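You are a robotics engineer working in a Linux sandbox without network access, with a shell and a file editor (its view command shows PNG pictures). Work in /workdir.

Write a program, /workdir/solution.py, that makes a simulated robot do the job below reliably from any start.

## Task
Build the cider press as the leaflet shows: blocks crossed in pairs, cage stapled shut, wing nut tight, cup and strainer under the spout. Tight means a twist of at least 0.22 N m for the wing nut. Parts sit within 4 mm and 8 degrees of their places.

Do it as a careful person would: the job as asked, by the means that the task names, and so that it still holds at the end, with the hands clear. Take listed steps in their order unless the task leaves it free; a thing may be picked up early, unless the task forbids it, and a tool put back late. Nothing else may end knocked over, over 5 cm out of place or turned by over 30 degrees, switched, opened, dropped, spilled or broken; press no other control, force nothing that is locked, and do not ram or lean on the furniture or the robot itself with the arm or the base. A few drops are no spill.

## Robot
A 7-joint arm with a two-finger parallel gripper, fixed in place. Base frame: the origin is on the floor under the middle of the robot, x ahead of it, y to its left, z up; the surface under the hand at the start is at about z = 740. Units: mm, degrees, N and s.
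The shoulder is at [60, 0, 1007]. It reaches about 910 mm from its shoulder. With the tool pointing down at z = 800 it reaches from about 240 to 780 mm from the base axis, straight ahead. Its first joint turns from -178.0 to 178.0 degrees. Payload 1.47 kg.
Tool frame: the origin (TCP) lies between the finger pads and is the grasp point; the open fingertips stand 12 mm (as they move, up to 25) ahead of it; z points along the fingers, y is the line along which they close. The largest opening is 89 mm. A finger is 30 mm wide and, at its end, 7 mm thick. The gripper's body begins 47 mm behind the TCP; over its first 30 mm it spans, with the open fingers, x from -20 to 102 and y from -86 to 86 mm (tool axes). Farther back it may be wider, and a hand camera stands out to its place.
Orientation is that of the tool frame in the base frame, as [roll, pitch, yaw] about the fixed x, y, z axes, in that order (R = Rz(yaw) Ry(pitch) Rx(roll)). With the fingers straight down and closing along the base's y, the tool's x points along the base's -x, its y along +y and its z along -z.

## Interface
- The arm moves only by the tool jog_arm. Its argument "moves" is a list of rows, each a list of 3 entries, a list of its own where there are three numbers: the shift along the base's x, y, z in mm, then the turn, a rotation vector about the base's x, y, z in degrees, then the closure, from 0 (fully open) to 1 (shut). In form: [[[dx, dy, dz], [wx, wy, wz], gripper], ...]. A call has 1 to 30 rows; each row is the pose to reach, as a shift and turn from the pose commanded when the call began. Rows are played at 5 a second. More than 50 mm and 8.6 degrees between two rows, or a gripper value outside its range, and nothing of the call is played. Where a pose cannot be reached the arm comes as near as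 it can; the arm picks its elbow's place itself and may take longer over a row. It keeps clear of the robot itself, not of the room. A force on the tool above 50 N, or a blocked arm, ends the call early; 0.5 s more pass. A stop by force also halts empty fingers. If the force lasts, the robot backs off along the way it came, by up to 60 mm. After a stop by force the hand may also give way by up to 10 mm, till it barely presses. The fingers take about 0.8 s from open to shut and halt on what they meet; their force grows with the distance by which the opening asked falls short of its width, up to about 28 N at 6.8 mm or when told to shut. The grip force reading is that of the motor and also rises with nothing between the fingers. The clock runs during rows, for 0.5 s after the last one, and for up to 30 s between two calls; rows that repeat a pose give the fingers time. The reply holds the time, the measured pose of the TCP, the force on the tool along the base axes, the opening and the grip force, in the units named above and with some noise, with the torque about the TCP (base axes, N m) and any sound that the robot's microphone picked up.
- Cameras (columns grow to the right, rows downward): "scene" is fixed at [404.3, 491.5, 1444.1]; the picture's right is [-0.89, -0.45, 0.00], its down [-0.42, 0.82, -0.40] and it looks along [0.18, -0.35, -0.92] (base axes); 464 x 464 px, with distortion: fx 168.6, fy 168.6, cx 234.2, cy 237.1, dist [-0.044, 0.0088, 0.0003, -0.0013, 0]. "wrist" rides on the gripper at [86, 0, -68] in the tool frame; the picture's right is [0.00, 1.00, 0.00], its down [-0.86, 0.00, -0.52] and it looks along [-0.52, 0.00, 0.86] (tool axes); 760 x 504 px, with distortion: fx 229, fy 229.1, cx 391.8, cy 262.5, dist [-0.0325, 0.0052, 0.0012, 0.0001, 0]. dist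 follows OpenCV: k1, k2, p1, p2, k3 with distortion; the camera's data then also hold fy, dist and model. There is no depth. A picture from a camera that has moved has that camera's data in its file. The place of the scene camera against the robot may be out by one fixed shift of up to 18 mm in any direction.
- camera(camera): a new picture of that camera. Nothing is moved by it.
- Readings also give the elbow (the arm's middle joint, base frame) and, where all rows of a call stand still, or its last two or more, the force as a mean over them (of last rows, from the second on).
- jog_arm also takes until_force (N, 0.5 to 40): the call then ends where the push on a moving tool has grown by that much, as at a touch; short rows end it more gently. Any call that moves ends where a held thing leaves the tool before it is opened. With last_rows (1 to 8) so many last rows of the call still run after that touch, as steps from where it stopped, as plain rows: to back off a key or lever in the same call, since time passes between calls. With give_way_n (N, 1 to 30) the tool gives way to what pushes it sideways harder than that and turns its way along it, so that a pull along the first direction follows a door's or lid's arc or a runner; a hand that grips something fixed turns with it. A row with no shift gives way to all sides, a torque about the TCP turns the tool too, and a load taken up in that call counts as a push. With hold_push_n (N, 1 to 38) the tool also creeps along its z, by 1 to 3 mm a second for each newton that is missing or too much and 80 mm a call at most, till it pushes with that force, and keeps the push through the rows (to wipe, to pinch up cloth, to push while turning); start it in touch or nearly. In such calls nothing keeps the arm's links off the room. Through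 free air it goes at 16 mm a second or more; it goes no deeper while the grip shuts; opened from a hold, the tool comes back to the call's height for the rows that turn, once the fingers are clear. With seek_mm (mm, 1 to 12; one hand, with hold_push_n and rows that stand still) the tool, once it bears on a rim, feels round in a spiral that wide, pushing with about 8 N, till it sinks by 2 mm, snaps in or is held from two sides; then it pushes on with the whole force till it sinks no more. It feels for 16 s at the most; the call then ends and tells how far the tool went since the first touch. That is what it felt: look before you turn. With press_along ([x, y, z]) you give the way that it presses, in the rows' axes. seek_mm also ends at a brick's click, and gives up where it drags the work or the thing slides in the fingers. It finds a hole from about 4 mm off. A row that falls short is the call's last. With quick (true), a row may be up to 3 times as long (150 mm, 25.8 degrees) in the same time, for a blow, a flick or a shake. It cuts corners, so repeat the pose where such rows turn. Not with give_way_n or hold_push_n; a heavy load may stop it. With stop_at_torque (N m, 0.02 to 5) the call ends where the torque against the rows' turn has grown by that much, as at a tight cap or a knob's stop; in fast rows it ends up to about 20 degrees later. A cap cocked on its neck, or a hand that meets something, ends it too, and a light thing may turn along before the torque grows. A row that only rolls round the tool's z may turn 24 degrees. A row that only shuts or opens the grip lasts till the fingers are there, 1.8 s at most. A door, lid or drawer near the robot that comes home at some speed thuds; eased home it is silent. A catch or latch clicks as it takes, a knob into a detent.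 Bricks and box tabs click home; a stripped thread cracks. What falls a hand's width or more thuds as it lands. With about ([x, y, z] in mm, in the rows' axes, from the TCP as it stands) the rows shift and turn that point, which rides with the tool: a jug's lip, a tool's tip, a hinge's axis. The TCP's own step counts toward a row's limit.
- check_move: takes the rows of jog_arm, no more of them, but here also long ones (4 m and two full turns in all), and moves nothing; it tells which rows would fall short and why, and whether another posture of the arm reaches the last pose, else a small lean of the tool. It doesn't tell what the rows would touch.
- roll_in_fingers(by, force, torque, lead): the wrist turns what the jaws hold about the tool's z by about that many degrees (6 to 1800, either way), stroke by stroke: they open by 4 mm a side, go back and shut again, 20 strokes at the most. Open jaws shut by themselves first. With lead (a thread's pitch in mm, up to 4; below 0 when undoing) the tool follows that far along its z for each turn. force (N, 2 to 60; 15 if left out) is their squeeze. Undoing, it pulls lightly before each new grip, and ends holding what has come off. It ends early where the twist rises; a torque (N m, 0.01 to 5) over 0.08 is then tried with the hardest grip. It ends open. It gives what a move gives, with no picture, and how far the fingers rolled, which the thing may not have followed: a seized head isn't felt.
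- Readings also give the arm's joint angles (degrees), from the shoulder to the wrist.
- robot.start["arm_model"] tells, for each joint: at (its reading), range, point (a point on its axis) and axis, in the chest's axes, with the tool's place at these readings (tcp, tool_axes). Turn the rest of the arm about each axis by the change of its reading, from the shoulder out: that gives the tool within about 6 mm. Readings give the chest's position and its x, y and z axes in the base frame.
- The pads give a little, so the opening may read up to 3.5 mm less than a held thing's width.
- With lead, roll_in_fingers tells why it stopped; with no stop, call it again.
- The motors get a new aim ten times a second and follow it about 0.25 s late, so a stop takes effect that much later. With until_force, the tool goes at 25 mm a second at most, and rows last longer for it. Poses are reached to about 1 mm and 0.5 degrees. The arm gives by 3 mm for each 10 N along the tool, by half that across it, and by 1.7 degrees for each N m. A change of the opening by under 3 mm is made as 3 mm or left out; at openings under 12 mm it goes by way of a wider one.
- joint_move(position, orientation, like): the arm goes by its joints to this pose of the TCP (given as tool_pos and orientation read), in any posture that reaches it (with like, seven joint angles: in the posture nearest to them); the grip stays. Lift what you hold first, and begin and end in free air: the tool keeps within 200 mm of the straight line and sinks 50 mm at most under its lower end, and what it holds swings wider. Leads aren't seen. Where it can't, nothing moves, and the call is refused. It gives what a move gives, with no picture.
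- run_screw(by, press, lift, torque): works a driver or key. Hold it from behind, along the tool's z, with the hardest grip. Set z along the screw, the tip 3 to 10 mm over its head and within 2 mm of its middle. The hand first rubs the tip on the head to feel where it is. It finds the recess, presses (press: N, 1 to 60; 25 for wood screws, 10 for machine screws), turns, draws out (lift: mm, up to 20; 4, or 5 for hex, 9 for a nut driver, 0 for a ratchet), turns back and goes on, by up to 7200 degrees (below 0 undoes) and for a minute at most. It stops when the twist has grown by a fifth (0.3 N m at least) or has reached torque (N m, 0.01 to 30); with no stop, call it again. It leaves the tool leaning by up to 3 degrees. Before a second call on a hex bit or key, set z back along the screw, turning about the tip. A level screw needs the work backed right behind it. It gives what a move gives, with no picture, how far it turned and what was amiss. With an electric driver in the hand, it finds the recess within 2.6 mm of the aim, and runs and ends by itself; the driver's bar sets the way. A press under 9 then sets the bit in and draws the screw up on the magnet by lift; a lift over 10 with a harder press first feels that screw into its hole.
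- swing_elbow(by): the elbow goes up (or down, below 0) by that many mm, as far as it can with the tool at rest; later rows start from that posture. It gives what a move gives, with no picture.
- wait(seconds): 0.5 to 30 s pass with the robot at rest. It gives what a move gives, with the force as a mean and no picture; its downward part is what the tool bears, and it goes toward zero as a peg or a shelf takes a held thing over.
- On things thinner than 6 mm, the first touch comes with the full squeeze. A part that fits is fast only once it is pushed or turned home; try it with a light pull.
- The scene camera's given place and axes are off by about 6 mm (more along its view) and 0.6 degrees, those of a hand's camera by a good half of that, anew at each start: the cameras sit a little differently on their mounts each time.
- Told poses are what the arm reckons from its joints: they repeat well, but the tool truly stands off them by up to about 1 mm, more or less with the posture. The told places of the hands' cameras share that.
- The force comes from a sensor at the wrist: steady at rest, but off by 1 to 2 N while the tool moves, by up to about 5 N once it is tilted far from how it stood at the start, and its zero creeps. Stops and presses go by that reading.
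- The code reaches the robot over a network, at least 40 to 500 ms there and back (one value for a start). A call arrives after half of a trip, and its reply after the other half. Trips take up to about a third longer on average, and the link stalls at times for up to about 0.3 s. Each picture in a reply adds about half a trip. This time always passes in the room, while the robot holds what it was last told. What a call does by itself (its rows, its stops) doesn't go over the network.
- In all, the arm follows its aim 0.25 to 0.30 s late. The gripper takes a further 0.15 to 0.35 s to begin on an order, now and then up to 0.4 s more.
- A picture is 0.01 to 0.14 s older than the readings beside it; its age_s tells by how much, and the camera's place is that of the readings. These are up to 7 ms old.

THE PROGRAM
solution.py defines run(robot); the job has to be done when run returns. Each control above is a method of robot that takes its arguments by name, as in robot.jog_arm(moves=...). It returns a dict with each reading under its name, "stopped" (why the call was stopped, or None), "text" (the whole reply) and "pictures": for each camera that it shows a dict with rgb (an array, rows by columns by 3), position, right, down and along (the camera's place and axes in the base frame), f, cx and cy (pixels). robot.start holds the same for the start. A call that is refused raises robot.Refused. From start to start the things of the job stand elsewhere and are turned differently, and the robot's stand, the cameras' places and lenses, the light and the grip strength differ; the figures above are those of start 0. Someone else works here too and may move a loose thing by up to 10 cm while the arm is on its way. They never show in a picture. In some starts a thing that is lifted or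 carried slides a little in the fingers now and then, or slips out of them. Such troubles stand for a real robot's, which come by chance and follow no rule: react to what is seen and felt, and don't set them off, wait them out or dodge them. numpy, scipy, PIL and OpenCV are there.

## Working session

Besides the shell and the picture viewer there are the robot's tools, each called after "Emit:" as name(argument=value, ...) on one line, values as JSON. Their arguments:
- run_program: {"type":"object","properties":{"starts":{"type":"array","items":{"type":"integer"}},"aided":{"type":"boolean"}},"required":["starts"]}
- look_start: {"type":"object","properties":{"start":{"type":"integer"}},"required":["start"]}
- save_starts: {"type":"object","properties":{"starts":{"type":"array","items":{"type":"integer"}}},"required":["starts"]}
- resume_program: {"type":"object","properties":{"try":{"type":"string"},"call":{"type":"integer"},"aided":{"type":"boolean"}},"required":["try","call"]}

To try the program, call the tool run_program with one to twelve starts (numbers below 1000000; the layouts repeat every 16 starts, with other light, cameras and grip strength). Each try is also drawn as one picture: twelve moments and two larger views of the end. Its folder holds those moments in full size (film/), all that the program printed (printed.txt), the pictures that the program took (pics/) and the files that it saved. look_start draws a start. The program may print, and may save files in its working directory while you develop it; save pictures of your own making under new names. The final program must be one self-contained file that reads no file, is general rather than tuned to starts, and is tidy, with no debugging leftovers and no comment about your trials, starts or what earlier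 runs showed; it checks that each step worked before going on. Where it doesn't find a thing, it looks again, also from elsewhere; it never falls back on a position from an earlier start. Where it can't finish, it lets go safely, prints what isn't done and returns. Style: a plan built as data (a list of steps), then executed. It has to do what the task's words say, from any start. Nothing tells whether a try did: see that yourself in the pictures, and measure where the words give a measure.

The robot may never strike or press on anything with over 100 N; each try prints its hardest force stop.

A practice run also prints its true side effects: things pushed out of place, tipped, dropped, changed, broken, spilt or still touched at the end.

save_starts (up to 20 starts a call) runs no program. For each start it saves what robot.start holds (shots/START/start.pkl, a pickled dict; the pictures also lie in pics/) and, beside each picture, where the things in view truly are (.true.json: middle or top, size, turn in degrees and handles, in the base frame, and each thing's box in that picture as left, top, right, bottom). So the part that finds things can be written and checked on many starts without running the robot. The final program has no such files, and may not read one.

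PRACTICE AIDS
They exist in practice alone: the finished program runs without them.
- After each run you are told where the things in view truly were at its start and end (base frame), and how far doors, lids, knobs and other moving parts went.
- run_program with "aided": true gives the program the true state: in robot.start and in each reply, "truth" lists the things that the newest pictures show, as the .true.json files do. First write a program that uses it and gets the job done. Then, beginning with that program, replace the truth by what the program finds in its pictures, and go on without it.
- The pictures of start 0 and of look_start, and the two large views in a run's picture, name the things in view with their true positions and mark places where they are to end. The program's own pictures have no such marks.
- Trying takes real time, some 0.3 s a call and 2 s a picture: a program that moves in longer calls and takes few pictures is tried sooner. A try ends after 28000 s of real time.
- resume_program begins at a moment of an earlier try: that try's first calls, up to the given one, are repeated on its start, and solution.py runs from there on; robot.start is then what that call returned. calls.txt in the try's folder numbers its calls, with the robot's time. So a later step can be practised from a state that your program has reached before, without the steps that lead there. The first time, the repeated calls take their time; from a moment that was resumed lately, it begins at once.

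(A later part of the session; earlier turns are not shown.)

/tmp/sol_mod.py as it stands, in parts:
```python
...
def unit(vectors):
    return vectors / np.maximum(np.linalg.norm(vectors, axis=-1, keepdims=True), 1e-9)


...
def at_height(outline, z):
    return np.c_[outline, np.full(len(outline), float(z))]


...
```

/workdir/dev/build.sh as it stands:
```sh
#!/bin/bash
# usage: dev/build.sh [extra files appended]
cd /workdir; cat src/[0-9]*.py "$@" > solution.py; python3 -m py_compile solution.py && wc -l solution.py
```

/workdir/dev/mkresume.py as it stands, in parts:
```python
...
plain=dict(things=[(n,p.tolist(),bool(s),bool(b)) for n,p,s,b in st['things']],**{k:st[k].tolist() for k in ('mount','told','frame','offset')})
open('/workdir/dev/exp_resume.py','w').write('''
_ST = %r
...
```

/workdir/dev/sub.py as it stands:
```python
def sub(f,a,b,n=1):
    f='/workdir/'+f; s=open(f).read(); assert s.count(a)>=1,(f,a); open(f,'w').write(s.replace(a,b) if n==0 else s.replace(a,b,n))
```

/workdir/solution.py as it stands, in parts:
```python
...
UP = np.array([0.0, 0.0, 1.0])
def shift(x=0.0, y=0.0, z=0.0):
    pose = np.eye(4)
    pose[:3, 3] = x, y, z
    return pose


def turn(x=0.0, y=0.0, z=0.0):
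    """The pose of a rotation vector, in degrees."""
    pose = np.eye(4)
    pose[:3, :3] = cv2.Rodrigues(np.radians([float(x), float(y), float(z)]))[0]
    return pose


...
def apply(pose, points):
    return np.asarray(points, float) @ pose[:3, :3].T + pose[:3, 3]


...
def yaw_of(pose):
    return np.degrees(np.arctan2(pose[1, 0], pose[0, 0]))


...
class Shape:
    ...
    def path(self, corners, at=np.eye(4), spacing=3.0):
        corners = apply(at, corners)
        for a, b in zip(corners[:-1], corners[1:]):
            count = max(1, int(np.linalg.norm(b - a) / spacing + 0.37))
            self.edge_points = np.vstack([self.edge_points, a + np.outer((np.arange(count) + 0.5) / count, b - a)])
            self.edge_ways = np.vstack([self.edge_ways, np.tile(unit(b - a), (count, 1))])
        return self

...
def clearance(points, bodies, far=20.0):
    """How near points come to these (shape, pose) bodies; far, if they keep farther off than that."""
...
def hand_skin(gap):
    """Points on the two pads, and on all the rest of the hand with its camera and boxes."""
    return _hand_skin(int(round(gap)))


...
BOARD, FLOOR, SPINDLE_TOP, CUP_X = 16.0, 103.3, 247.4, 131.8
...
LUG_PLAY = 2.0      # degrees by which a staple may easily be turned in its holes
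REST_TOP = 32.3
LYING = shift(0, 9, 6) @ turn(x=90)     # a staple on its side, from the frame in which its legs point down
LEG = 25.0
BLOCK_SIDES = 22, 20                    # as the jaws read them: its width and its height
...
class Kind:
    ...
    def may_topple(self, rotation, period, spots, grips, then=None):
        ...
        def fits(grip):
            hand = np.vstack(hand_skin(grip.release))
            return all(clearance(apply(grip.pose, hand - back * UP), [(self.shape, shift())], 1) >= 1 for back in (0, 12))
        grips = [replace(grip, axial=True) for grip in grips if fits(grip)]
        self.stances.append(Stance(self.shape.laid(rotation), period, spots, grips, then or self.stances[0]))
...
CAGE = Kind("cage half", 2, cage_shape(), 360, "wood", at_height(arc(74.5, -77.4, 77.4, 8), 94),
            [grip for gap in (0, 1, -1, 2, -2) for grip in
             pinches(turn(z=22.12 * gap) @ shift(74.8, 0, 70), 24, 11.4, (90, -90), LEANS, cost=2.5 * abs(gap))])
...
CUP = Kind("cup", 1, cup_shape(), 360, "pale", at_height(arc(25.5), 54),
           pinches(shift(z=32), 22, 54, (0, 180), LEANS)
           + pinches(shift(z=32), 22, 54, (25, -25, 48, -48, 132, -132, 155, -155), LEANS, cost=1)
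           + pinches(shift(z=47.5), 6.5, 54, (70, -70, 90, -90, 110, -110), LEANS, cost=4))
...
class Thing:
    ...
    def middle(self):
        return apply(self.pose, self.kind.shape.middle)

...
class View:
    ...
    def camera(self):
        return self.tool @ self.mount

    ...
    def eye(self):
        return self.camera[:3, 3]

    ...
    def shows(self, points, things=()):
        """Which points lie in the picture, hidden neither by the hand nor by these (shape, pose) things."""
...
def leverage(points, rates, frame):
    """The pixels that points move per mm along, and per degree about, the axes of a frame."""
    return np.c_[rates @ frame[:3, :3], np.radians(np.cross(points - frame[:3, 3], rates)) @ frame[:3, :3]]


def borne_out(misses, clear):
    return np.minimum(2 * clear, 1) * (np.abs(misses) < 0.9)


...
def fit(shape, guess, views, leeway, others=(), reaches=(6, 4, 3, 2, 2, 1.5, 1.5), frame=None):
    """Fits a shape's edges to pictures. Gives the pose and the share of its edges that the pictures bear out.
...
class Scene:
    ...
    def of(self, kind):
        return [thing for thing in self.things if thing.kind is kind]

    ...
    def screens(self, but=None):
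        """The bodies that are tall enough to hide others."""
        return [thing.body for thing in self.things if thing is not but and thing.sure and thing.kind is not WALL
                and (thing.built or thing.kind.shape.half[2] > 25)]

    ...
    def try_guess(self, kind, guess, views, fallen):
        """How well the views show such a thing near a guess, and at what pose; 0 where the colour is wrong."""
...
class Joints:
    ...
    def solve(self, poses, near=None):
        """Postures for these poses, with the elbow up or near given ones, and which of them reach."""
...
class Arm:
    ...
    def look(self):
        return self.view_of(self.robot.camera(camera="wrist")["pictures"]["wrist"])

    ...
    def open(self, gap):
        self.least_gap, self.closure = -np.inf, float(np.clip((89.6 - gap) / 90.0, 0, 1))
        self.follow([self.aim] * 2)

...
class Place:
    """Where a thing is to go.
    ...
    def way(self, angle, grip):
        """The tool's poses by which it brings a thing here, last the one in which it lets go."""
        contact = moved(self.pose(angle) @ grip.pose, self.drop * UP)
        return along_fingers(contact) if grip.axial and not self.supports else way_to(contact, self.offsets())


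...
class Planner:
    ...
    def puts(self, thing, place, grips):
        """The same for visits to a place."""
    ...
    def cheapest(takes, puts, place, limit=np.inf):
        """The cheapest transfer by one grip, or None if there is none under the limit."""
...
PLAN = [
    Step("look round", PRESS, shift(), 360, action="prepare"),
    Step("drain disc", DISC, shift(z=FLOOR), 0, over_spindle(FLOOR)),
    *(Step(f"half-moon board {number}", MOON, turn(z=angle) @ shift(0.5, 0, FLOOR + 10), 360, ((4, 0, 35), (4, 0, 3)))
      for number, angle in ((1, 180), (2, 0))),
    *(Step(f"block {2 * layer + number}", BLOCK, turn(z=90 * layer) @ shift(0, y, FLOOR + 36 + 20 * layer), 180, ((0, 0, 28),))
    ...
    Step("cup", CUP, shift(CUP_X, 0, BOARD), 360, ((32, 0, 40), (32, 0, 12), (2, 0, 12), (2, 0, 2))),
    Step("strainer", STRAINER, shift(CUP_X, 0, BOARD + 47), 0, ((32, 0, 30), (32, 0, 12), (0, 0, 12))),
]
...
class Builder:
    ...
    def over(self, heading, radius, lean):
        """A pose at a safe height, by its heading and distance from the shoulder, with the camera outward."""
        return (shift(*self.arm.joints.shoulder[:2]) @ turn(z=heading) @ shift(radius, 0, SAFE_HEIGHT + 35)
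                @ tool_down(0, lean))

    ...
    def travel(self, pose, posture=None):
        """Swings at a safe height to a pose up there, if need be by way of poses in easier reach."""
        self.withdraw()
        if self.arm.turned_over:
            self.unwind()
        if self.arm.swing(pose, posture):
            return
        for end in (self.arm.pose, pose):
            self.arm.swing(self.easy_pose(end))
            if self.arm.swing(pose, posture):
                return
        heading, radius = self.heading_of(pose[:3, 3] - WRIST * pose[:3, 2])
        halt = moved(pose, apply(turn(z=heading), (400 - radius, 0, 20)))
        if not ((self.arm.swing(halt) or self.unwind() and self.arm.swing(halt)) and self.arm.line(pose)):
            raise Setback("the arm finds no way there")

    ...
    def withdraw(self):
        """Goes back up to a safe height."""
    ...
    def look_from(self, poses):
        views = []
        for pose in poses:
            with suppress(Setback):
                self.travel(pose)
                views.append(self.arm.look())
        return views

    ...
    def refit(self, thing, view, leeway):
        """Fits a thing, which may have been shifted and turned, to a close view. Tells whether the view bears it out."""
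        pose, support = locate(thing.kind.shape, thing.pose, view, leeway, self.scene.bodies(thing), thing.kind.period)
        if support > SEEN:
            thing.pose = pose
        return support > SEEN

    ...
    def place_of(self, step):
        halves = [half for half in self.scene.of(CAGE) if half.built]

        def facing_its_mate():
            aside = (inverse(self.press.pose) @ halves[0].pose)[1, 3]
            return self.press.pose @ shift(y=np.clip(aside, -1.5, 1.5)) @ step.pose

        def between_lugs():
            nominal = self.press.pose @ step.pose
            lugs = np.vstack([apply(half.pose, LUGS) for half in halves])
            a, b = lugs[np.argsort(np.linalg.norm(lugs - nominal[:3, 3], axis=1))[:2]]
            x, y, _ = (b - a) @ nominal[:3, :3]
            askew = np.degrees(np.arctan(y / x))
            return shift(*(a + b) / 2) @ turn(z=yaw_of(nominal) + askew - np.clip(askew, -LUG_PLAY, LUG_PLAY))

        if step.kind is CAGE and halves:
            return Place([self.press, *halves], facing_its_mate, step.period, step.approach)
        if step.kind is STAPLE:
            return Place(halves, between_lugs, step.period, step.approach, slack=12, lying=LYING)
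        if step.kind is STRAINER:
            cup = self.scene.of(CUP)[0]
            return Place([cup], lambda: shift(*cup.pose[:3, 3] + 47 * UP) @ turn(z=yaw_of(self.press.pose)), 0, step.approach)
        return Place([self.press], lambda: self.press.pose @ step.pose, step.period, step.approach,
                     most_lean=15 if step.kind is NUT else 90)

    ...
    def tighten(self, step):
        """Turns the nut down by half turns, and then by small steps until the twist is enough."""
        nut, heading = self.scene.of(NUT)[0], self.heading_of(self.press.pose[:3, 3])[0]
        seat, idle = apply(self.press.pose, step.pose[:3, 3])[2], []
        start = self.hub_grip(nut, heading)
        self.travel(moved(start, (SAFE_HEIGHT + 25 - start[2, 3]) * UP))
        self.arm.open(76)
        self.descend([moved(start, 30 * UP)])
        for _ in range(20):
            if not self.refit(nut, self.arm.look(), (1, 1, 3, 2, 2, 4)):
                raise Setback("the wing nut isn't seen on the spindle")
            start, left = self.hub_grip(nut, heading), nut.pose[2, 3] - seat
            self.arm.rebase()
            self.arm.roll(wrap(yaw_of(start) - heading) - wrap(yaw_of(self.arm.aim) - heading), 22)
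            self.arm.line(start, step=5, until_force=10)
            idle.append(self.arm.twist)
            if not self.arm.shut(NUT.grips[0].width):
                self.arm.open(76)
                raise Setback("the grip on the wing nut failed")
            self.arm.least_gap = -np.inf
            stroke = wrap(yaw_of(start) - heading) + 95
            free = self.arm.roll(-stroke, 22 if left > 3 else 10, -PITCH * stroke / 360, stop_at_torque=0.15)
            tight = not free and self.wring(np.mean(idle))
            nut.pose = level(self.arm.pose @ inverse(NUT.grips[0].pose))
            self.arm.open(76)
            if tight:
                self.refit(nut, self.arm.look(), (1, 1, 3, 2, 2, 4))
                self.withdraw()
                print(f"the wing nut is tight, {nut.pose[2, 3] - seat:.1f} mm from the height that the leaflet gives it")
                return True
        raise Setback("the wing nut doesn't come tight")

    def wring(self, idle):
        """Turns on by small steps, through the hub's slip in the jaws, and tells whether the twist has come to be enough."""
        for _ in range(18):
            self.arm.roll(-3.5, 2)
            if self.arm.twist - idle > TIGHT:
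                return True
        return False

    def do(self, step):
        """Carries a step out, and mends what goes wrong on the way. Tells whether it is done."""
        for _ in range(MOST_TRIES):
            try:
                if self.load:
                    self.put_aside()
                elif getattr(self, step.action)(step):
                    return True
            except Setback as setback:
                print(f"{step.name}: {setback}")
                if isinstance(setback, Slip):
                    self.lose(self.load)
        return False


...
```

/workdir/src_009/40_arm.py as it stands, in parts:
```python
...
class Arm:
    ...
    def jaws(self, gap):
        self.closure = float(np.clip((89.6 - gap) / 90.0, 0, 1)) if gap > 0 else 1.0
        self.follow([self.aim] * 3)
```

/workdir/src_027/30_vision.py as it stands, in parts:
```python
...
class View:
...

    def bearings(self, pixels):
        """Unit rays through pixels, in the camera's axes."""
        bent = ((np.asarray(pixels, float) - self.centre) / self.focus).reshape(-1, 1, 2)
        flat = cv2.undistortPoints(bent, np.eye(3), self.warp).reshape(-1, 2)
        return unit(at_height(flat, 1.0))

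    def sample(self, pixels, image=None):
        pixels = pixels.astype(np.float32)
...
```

```bash
cd /workdir; awk 'length>120 {print FILENAME":"FNR": "$0}' src/*.py; python3 -m pyflakes --version 2>&1 | head -1; python3 -m pycodestyle --version 2>&1 | head -1
```

```text
src/25_parts.py:17: LEDGES = (BOARD, *(FLOOR + z for z in (4, 20, 36, 56, 76, 96)))     # heights at which a fallen thing may lie on the press
src/25_parts.py:130:     """A kind of thing: how many there are, their shape, its turn of symmetry, where it shows which colour, its grips."""
src/25_parts.py:147:             return all(clearance(apply(grip.pose, hand - back * UP), [(self.shape, shift())], 1) >= 1 for back in (0, 12))
src/30_vision.py:171:         step = np.linalg.solve(rows.T * trust @ rows + np.diag(stiffness), rows.T * trust @ misses - stiffness * strayed)
src/30_vision.py:178:     leeway: how far the guess may be off along (mm) and about (degrees) the axes of a frame, or the base's at its middle.
src/30_vision.py:196:     """The share of edges borne out among those that hold a shape against the shift, along some axes, for which it is least."""
src/30_vision.py:202:     return linalg.eigvalsh(rates.T * borne_out(misses, clear) @ rates, rates.T @ rates + 1e-6 * np.eye(axes.shape[1]))[0]
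src/30_vision.py:222:     """Fits a shape to a close view near a guess, or farther off if that leads by so much. Gives its pose and support."""
src/30_vision.py:287:                 equations.append((np.c_[-leverage(points, rates, view.camera), rows.reshape(len(points), -1)], misses, clear))
src/35_scene.py:37:         """Whether such a thing could be there: on the table and clear of the others; only a fallen one may lie on them."""
src/35_scene.py:64:             tilted, share = fit(kind.shape, guess, views, (6, 6, 8, 8, 8, 6), self.screens(), (6, 5, 4, 3, 3, 2, 2, 1.5))
src/35_scene.py:79:             support, pose = max((self.try_guess(kind, guess, chart.views, fallen) for guess in guesses), key=itemgetter(0))
src/35_scene.py:84:         """Looks in a patch of the table for the things whose places aren't known; for fallen ones only in several views."""
src/50_plan.py:197:         """Poses a stride apart between two postures, by the joints but bent away from the shoulder, and rough postures."""
src/50_plan.py:199:         if ends[:, 5].prod() < 0:       # the wrist passes its straight posture in the arm's own plane, or it would turn over
src/50_plan.py:222:         """Poses that carry a load low and over the table, up to one straight above a visit's way; none if there are none."""
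src/50_plan.py:348:                 first = second and self.cheapest(takes, self.puts(thing, place, first_grips), place, limit - second.cost)
src/50_plan.py:354:         """A transfer of what is in the hand to a free spot: level if that can be, else as it hangs from an upright tool."""
src/50_plan.py:375:             return sum(clearance(outside + times * push, bodies, 90) for times in (1, 2, 3)) - sum(abs(reaches - 480)) / 4
src/50_plan.py:389:             grips = [grip for grip in grips if grip.pose[:3, 2] @ unit(push) > -0.4]    # none that overhang and wedge it
src/55_steps.py:25:     *(Step(f"block {2 * layer + number}", BLOCK, turn(z=90 * layer) @ shift(0, y, FLOOR + 36 + 20 * layer), 180, ((0, 0, 28),))
src/55_steps.py:27:     *(Step(f"cage half {number}", CAGE, turn(z=angle) @ shift(z=FLOOR), 360, ((75, 0, 35), (5, 0, 35), (5, 0, 3), (0, 0, 3)))
src/60_build.py:30:         self.anchor = self.grip = None      # how it has been held since it last slid, and what the last look made of that
src/60_build.py:160:             pose = self.over(heading + aside, np.clip(radius - nearer, 340, 540), np.interp(radius, (200, 850), (-4, -26)))
src/60_build.py:180:         """Fits a thing, which may have been shifted and turned, to a close view. Tells whether the view bears it out."""
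src/60_build.py:194:         """Looks how the thing sits in the hand now; a slide counts if it shows from a little higher too. Gives the view."""
src/60_build.py:209:         """Fits a thing that has been let go: as it would settle at its goal or, if it may have caught, as it was held."""
src/60_build.py:409:             return Place([cup], lambda: shift(*cup.pose[:3, 3] + 47 * UP) @ turn(z=yaw_of(self.press.pose)), 0, step.approach)
src/60_build.py:425:         """The loose thing of a kind to go for: one that has been set down near its place or has fallen, else the handiest."""
src/60_build.py:492:                 print(f"the wing nut is tight, {nut.pose[2, 3] - seat:.1f} mm from the height that the leaflet gives it")
src/60_build.py:497:         """Turns on by small steps, through the hub's slip in the jaws, and tells whether the twist has come to be enough."""
python3.13: No module named pyflakes
python3.13: No module named pycodestyle
```

```bash
cd /workdir; cat > src/00_head.py <<'E'
"""Builds the cider press that the leaflet shows.

PLAN lists the parts and their places in the leaflet's order, and Builder carries it out. Things are found by fitting
the edges of their shapes to pictures of the hand's camera. Each part is looked at before it is taken, in the hand and
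after it has been let go; one that has been moved, or has slid or fallen, is found again, set upright and put in anew.

Poses are 4 x 4 matrices in the base frame. Units are mm, degrees, N and N m.
"""
E
cat > /tmp/e.py <<'E'
import sys; sys.path.insert(0,'/workdir/dev')
from sub import sub
P,V,C,L,T,B=('src/%s.py'%n for n in ('25_parts','30_vision','35_scene','50_plan','55_steps','60_build'))
sub(P,'# heights at which a fallen thing may lie on the press','# where a fallen thing may lie on the press')
sub(P,'''"""A kind of thing: how many there are, their shape, its turn of symmetry, where it shows which colour, its grips."""''',
 '''"""A kind of thing: its number, shape and turn of symmetry, the spots where it shows its colour, and its grips."""''')
sub(P,'''            hand = np.vstack(hand_skin(grip.release))
            return all(clearance(apply(grip.pose, hand - back * UP), [(self.shape, shift())], 1) >= 1 for back in (0, 12))
''','''            hand, body = np.vstack(hand_skin(grip.release)), (self.shape, shift())
            return all(clearance(apply(grip.pose, hand - back * UP), [body], 1) >= 1 for back in (0, 12))
''')
sub(V,'''        step = np.linalg.solve(rows.T * trust @ rows + np.diag(stiffness), rows.T * trust @ misses - stiffness * strayed)
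''','''        weighted = rows.T * trust
        step = np.linalg.solve(weighted @ rows + np.diag(stiffness), weighted @ misses - stiffness * strayed)
''')
sub(V,'''    leeway: how far the guess may be off along (mm) and about (degrees) the axes of a frame, or the base's at its middle.''',
'''    leeway: how far the guess may be off along and about the axes of a frame, or the base's at the shape's middle.''')
sub(V,'''"""The share of edges borne out among those that hold a shape against the shift, along some axes, for which it is least."""''',
'''"""The least share of edges borne out among those that hold a shape against any one shift along some axes."""''')
sub(V,'''    return linalg.eigvalsh(rates.T * borne_out(misses, clear) @ rates, rates.T @ rates + 1e-6 * np.eye(axes.shape[1]))[0]
''','''    whole = rates.T @ rates + 1e-6 * np.eye(axes.shape[1])
    return linalg.eigvalsh(rates.T * borne_out(misses, clear) @ rates, whole)[0]
''')
sub(V,'''or farther off if that leads by so much. Gives its pose and support."""''','''or farther off if that leads by so much. Gives pose and support."""''')
sub(V,'''                equations.append((np.c_[-leverage(points, rates, view.camera), rows.reshape(len(points), -1)], misses, clear))
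''','''                rows = np.c_[-leverage(points, rates, view.camera), rows.reshape(len(points), -1)]
                equations.append((rows, misses, clear))
''')
sub(C,'''"""Whether such a thing could be there: on the table and clear of the others; only a fallen one may lie on them."""''',
'''"""Whether such a thing could be there: on the table and clear of the others, or on them if it has fallen."""''')
sub(C,'''            tilted, share = fit(kind.shape, guess, views, (6, 6, 8, 8, 8, 6), self.screens(), (6, 5, 4, 3, 3, 2, 2, 1.5))
''','''            tilted, share = fit(kind.shape, guess, views, (6, 6, 8, 8, 8, 6), self.screens(),
                                (6, 5, 4, 3, 3, 2, 2, 1.5))
''')
sub(C,'''            support, pose = max((self.try_guess(kind, guess, chart.views, fallen) for guess in guesses), key=itemgetter(0))
''','''            tried = [self.try_guess(kind, guess, chart.views, fallen) for guess in guesses]
            support, pose = max(tried, key=itemgetter(0))
''')
sub(C,'''"""Looks in a patch of the table for the things whose places aren't known; for fallen ones only in several views."""''',
'''"""Looks in a patch of the table for things whose places aren't known; fallen ones take several views."""''')
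sub(L,'''"""Poses a stride apart between two postures, by the joints but bent away from the shoulder, and rough postures."""''',
'''"""Poses a stride apart between two postures, by the joints but bent outward, and their rough postures."""''')
sub(L,'''# the wrist passes its straight posture in the arm's own plane, or it would turn over''','''# the wrist has to come straight in the arm's own plane, or it would turn over''')
sub(L,'''"""Poses that carry a load low and over the table, up to one straight above a visit's way; none if there are none."""''',
'''"""The poses, if there are any, that carry a load low over the table to straight above a visit's way."""''')
sub(L,'''                first = second and self.cheapest(takes, self.puts(thing, place, first_grips), place, limit - second.cost)
''','''                first = second and self.cheapest(takes, self.puts(thing, place, first_grips), place,
                                                 limit - second.cost)
''')
sub(L,'''"""A transfer of what is in the hand to a free spot: level if that can be, else as it hangs from an upright tool."""''',
'''"""A transfer of the load to a free spot: level if that can be, else as it hangs from an upright tool."""''')
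sub(L,'''            return sum(clearance(outside + times * push, bodies, 90) for times in (1, 2, 3)) - sum(abs(reaches - 480)) / 4
''','''            room = sum(clearance(outside + times * push, bodies, 90) for times in (1, 2, 3))
            return room - sum(abs(reaches - 480)) / 4
''')
sub(L,'''# none that overhang and wedge it''','''# an overhang would wedge it''')
sub(T,'''shift(0, y, FLOOR + 36 + 20 * layer), 180, ((0, 0, 28),))
''','''shift(0, y, FLOOR + 36 + 20 * layer), 180,
           ((0, 0, 28),))
''')
sub(T,'''shift(z=FLOOR), 360, ((75, 0, 35), (5, 0, 35), (5, 0, 3), (0, 0, 3)))
''','''shift(z=FLOOR), 360,
           ((75, 0, 35), (5, 0, 35), (5, 0, 3), (0, 0, 3)))
''')
sub(B,'''# how it has been held since it last slid, and what the last look made of that''','''# how it has been held since it last slid, and how the last look saw that''')
sub(B,'''            pose = self.over(heading + aside, np.clip(radius - nearer, 340, 540), np.interp(radius, (200, 850), (-4, -26)))
            for view in self.look_from([pose]):
''','''            lean = np.interp(radius, (200, 850), (-4, -26))
            for view in self.look_from([self.over(heading + aside, np.clip(radius - nearer, 340, 540), lean)]):
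''')
sub(B,'''"""Fits a thing, which may have been shifted and turned, to a close view. Tells whether the view bears it out."""''',
'''"""Fits a thing, which may have been moved, to a close view. Tells whether the view bears it out."""''')
sub(B,'''"""Looks how the thing sits in the hand now; a slide counts if it shows from a little higher too. Gives the view."""''',
'''"""Looks how the load sits in the hand, and gives the view. A slide has to show from a little higher too."""''')
sub(B,'''"""Fits a thing that has been let go: as it would settle at its goal or, if it may have caught, as it was held."""''',
'''"""Fits a thing that was let go: as it would settle at its goal or, if it may have caught, as it was held."""''')
sub(B,'''        if step.kind is CAGE and halves:
''','''        def on_the_cup():
            return shift(*self.scene.of(CUP)[0].pose[:3, 3] + CUP_SEAT * UP) @ turn(z=yaw_of(self.press.pose))

        if step.kind is CAGE and halves:
''')
sub(B,'''            cup = self.scene.of(CUP)[0]
            return Place([cup], lambda: shift(*cup.pose[:3, 3] + 47 * UP) @ turn(z=yaw_of(self.press.pose)), 0, step.approach)
''','''            return Place(self.scene.of(CUP), on_the_cup, step.period, step.approach)
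''')
sub(T,'BOARD + 47)','BOARD + CUP_SEAT)')
sub(P,'REST_TOP = 32.3\n','REST_TOP = 32.3\nCUP_SEAT = 47.0     # how far above the foot of the cup the strainer hangs\n')
sub(B,'''"""The loose thing of a kind to go for: one that has been set down near its place or has fallen, else the handiest."""''',
'''"""The loose thing of a kind to go for: one that is near its place or has fallen, else the handiest."""''')
sub(B,'''            tight = not free and self.wring(np.mean(idle))
''','''            tight = not free and left < 6 and self.wring(np.mean(idle))     # a stop higher up is not its seat
''')
sub(B,'''                self.refit(nut, self.arm.look(), (1, 1, 3, 2, 2, 4))
                self.withdraw()
                print(f"the wing nut is tight, {nut.pose[2, 3] - seat:.1f} mm from the height that the leaflet gives it")
''','''                self.withdraw()
''')
sub(B,'''"""Turns on by small steps, through the hub's slip in the jaws, and tells whether the twist has come to be enough."""''',
'''"""Turns on by small steps, through the hub's slip in the jaws. Tells whether the twist came to be enough."""''')
sub(B,'''            except Setback as setback:
''','''            except (Setback, self.arm.robot.Refused) as setback:
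''')
E
python3 /tmp/e.py; bash dev/build.sh; awk 'length>120 {print FILENAME":"FNR": "$0}' solution.py
python3 - <<'E'
import ast,re
src=open('/workdir/solution.py').read(); t=ast.parse(src)
names=set()
for n in ast.walk(t):
    if isinstance(n,(ast.FunctionDef,ast.ClassDef)): names.add(n.name)
    if isinstance(n,ast.ImportFrom): names|={a.name for a in n.names}
for n in t.body:
    if isinstance(n,ast.Assign):
        for x in ast.walk(n.targets[0]):
            if isinstance(x,ast.Name): names.add(x.id)
print('used once:',[n for n in names if len(re.findall(r'\b%s\b'%n,src))<2])
for f in ast.walk(t):
    if isinstance(f,ast.FunctionDef):
        st={x.id for x in ast.walk(f) if isinstance(x,ast.Name) and isinstance(x.ctx,ast.Store)}; ld={x.id for x in ast.walk(f) if isinstance(x,ast.Name) and isinstance(x.ctx,ast.Load)}
        un=(st|{a.arg for a in f.args.args})-ld-{'_','self'}
        if un: print(f.name,un)
E
grep -n '#' solution.py | cut -c1-140 | head -70
```

```text
2269 solution.py
used once: ['__post_init__', 'bearings']
prepare {'step'}
22:# ------------------------------------------------------------------ geometry
233:# ------------------------------------------------------------------ the hand
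236:WRIST = 247.0       # how far the wrist lies behind the TCP
322:# ----------------------------------------------------------------- the things
323:# Each shape stands on z = 0 as it lies on the table. The press's x axis runs from the spindle to the spout.
326:TABLE_TOP = np.array([(-660, -230), (740, 470)])    # its corners, in the press's frame
330:LUG_PLAY = 2.0      # degrees by which a staple may easily be turned in its holes
332:CUP_SEAT = 47.0     # how far above the foot of the cup the strainer hangs
333:LYING = shift(0, 9, 6) @ turn(x=90)     # a staple on its side, from the frame in which its legs point down
335:BLOCK_SIDES = 22, 20                    # as the jaws read them: its width and its height
337:LEDGES = (BOARD, *(FLOOR + z for z in (4, 20, 36, 56, 76, 96)))     # where a fallen thing may lie on the press
338:STANDOFF = 45.0                         # the last look at a thing is from this far above the grip
458:    heights: tuple = (0.0,)     # above the table, at which it may be found
527:TINTS = {   # the least and the most redness, yellowness and lightness, against the table's grey
556:    for rotation in (turn(x=30), turn(x=60), on_side):      # with its legs propped up, or on its head
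559:    rotation = turn(y=-90)      # on an end of its head: it is let go aslant, and settles on its side
591:    sure: bool = True       # the last look at its place showed it there
595:    way_out: tuple = ()     # offsets by which it leaves a tight place, the farthest first
596:    failed: tuple = ()      # the grips that have gone wrong on it
597:    fallen: bool = False    # it is missing, and may lie in any stance and on top of others
598:    haunts: tuple = ()      # where it was last taken from and bound for: poses, each with its way out
613:# -------------------------------------------------------------------- vision
1035:        if fallen and kind is CAGE:     # its top and bottom look much alike, but for the dark lugs
1096:# ------------------------------------------------------------------- the arm
1203:        self.offset = np.zeros(3)       # from the tool's place as it is read to that by the last picture's data
1204:        self.sightings = []             # the tool's axes and that offset, picture by picture
1205:        self.least_gap = -np.inf        # while the fingers hold something they stay wider than this
1311:# ------------------------------------------------------------ planning moves
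1313:SAFE_HEIGHT = TABLE + SPINDLE_TOP + 65      # what swings across the table keeps above this
1314:SHOVE = 75.0                                # how far a thing is pushed at a time
1315:CARRY_HEIGHT = TABLE + 42                   # a load is carried no higher than this, where nothing stands in its way
1444:    # ways
1469:        if reach > 600:     # hardly farther in than keeps the arm's stretch the same
1507:        if ends[:, 5].prod() < 0:       # the wrist has to come straight in the arm's own plane, or it would turn over
1555:    # grips
1673:    # shoves
1699:            grips = [grip for grip in grips if grip.pose[:3, 2] @ unit(push) > -0.4]    # an overhang would wedge it
1710:# ------------------------------------------------------------------ the plan
1749:# ------------------------------------------------------------- doing the job
1751:SEEN = 0.4          # the least support at which a close view bears a thing out
1752:TIGHT = 0.4         # N m
1753:MOST_TRIES = 40     # transfers and setbacks in one step
1754:NUDGES = ((0, 0), (0, 0), (-2, 0), (2, 0), (0, 1.6), (0, -1.6), (-4, 0), (4, 0))    # across and along the closing line
1755:SWEEPS = ((0, 0.8), (-15, 0.8), (15, 0.68), (-7, 0.8), (7, 0.68), (-22, 0.8), (22, 0.68))   # turn aside, least merit
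1762:    if thing.kind is NUT:       # it may meet the thread a little higher or lower
1772:        self.trail = []                     # the tool's way back to a safe height, from the top down
1775:        self.load, self.slid = None, False  # the thing in the hand, and whether it has slid there
1776:        self.anchor = self.grip = None      # how it has been held since it last slid, and how the last look saw that
1778:    # getting about
1833:    # looking
1959:        pinned = may_catch and thing.kind is STAPLE     # if it is down at all, its holes keep it at its goal
1969:    # carrying
1981:            quarter = turn(x=90 if grip.width == BLOCK_SIDES[0] else -90)     # it lies on its other side
2001:            elif thing.sure:        # it has been moved, through no fault of the grip
2120:        thing.sure, thing.fallen = False, True      # perhaps it doesn't lie as it seemed to
2132:    # the steps
2234:            tight = not free and left < 6 and self.wring(np.mean(idle))     # a stop higher up is not its seat
```

```bash
cd /workdir; cat > /tmp/e.py <<'E'
import sys; sys.path.insert(0,'/workdir/dev')
from sub import sub
sub('src/30_vision.py','''    def bearings(self, pixels):
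        """Unit rays through pixels, in the camera's axes."""
        bent = ((np.asarray(pixels, float) - self.centre) / self.focus).reshape(-1, 1, 2)
        flat = cv2.undistortPoints(bent, np.eye(3), self.warp).reshape(-1, 2)
        return unit(at_height(flat, 1.0))

''','')
E
python3 /tmp/e.py; bash dev/build.sh dev/log.py; cp -r src src_029; python3 -c "import solution"; rm -f log.txt
```

```text
2366 solution.py
```

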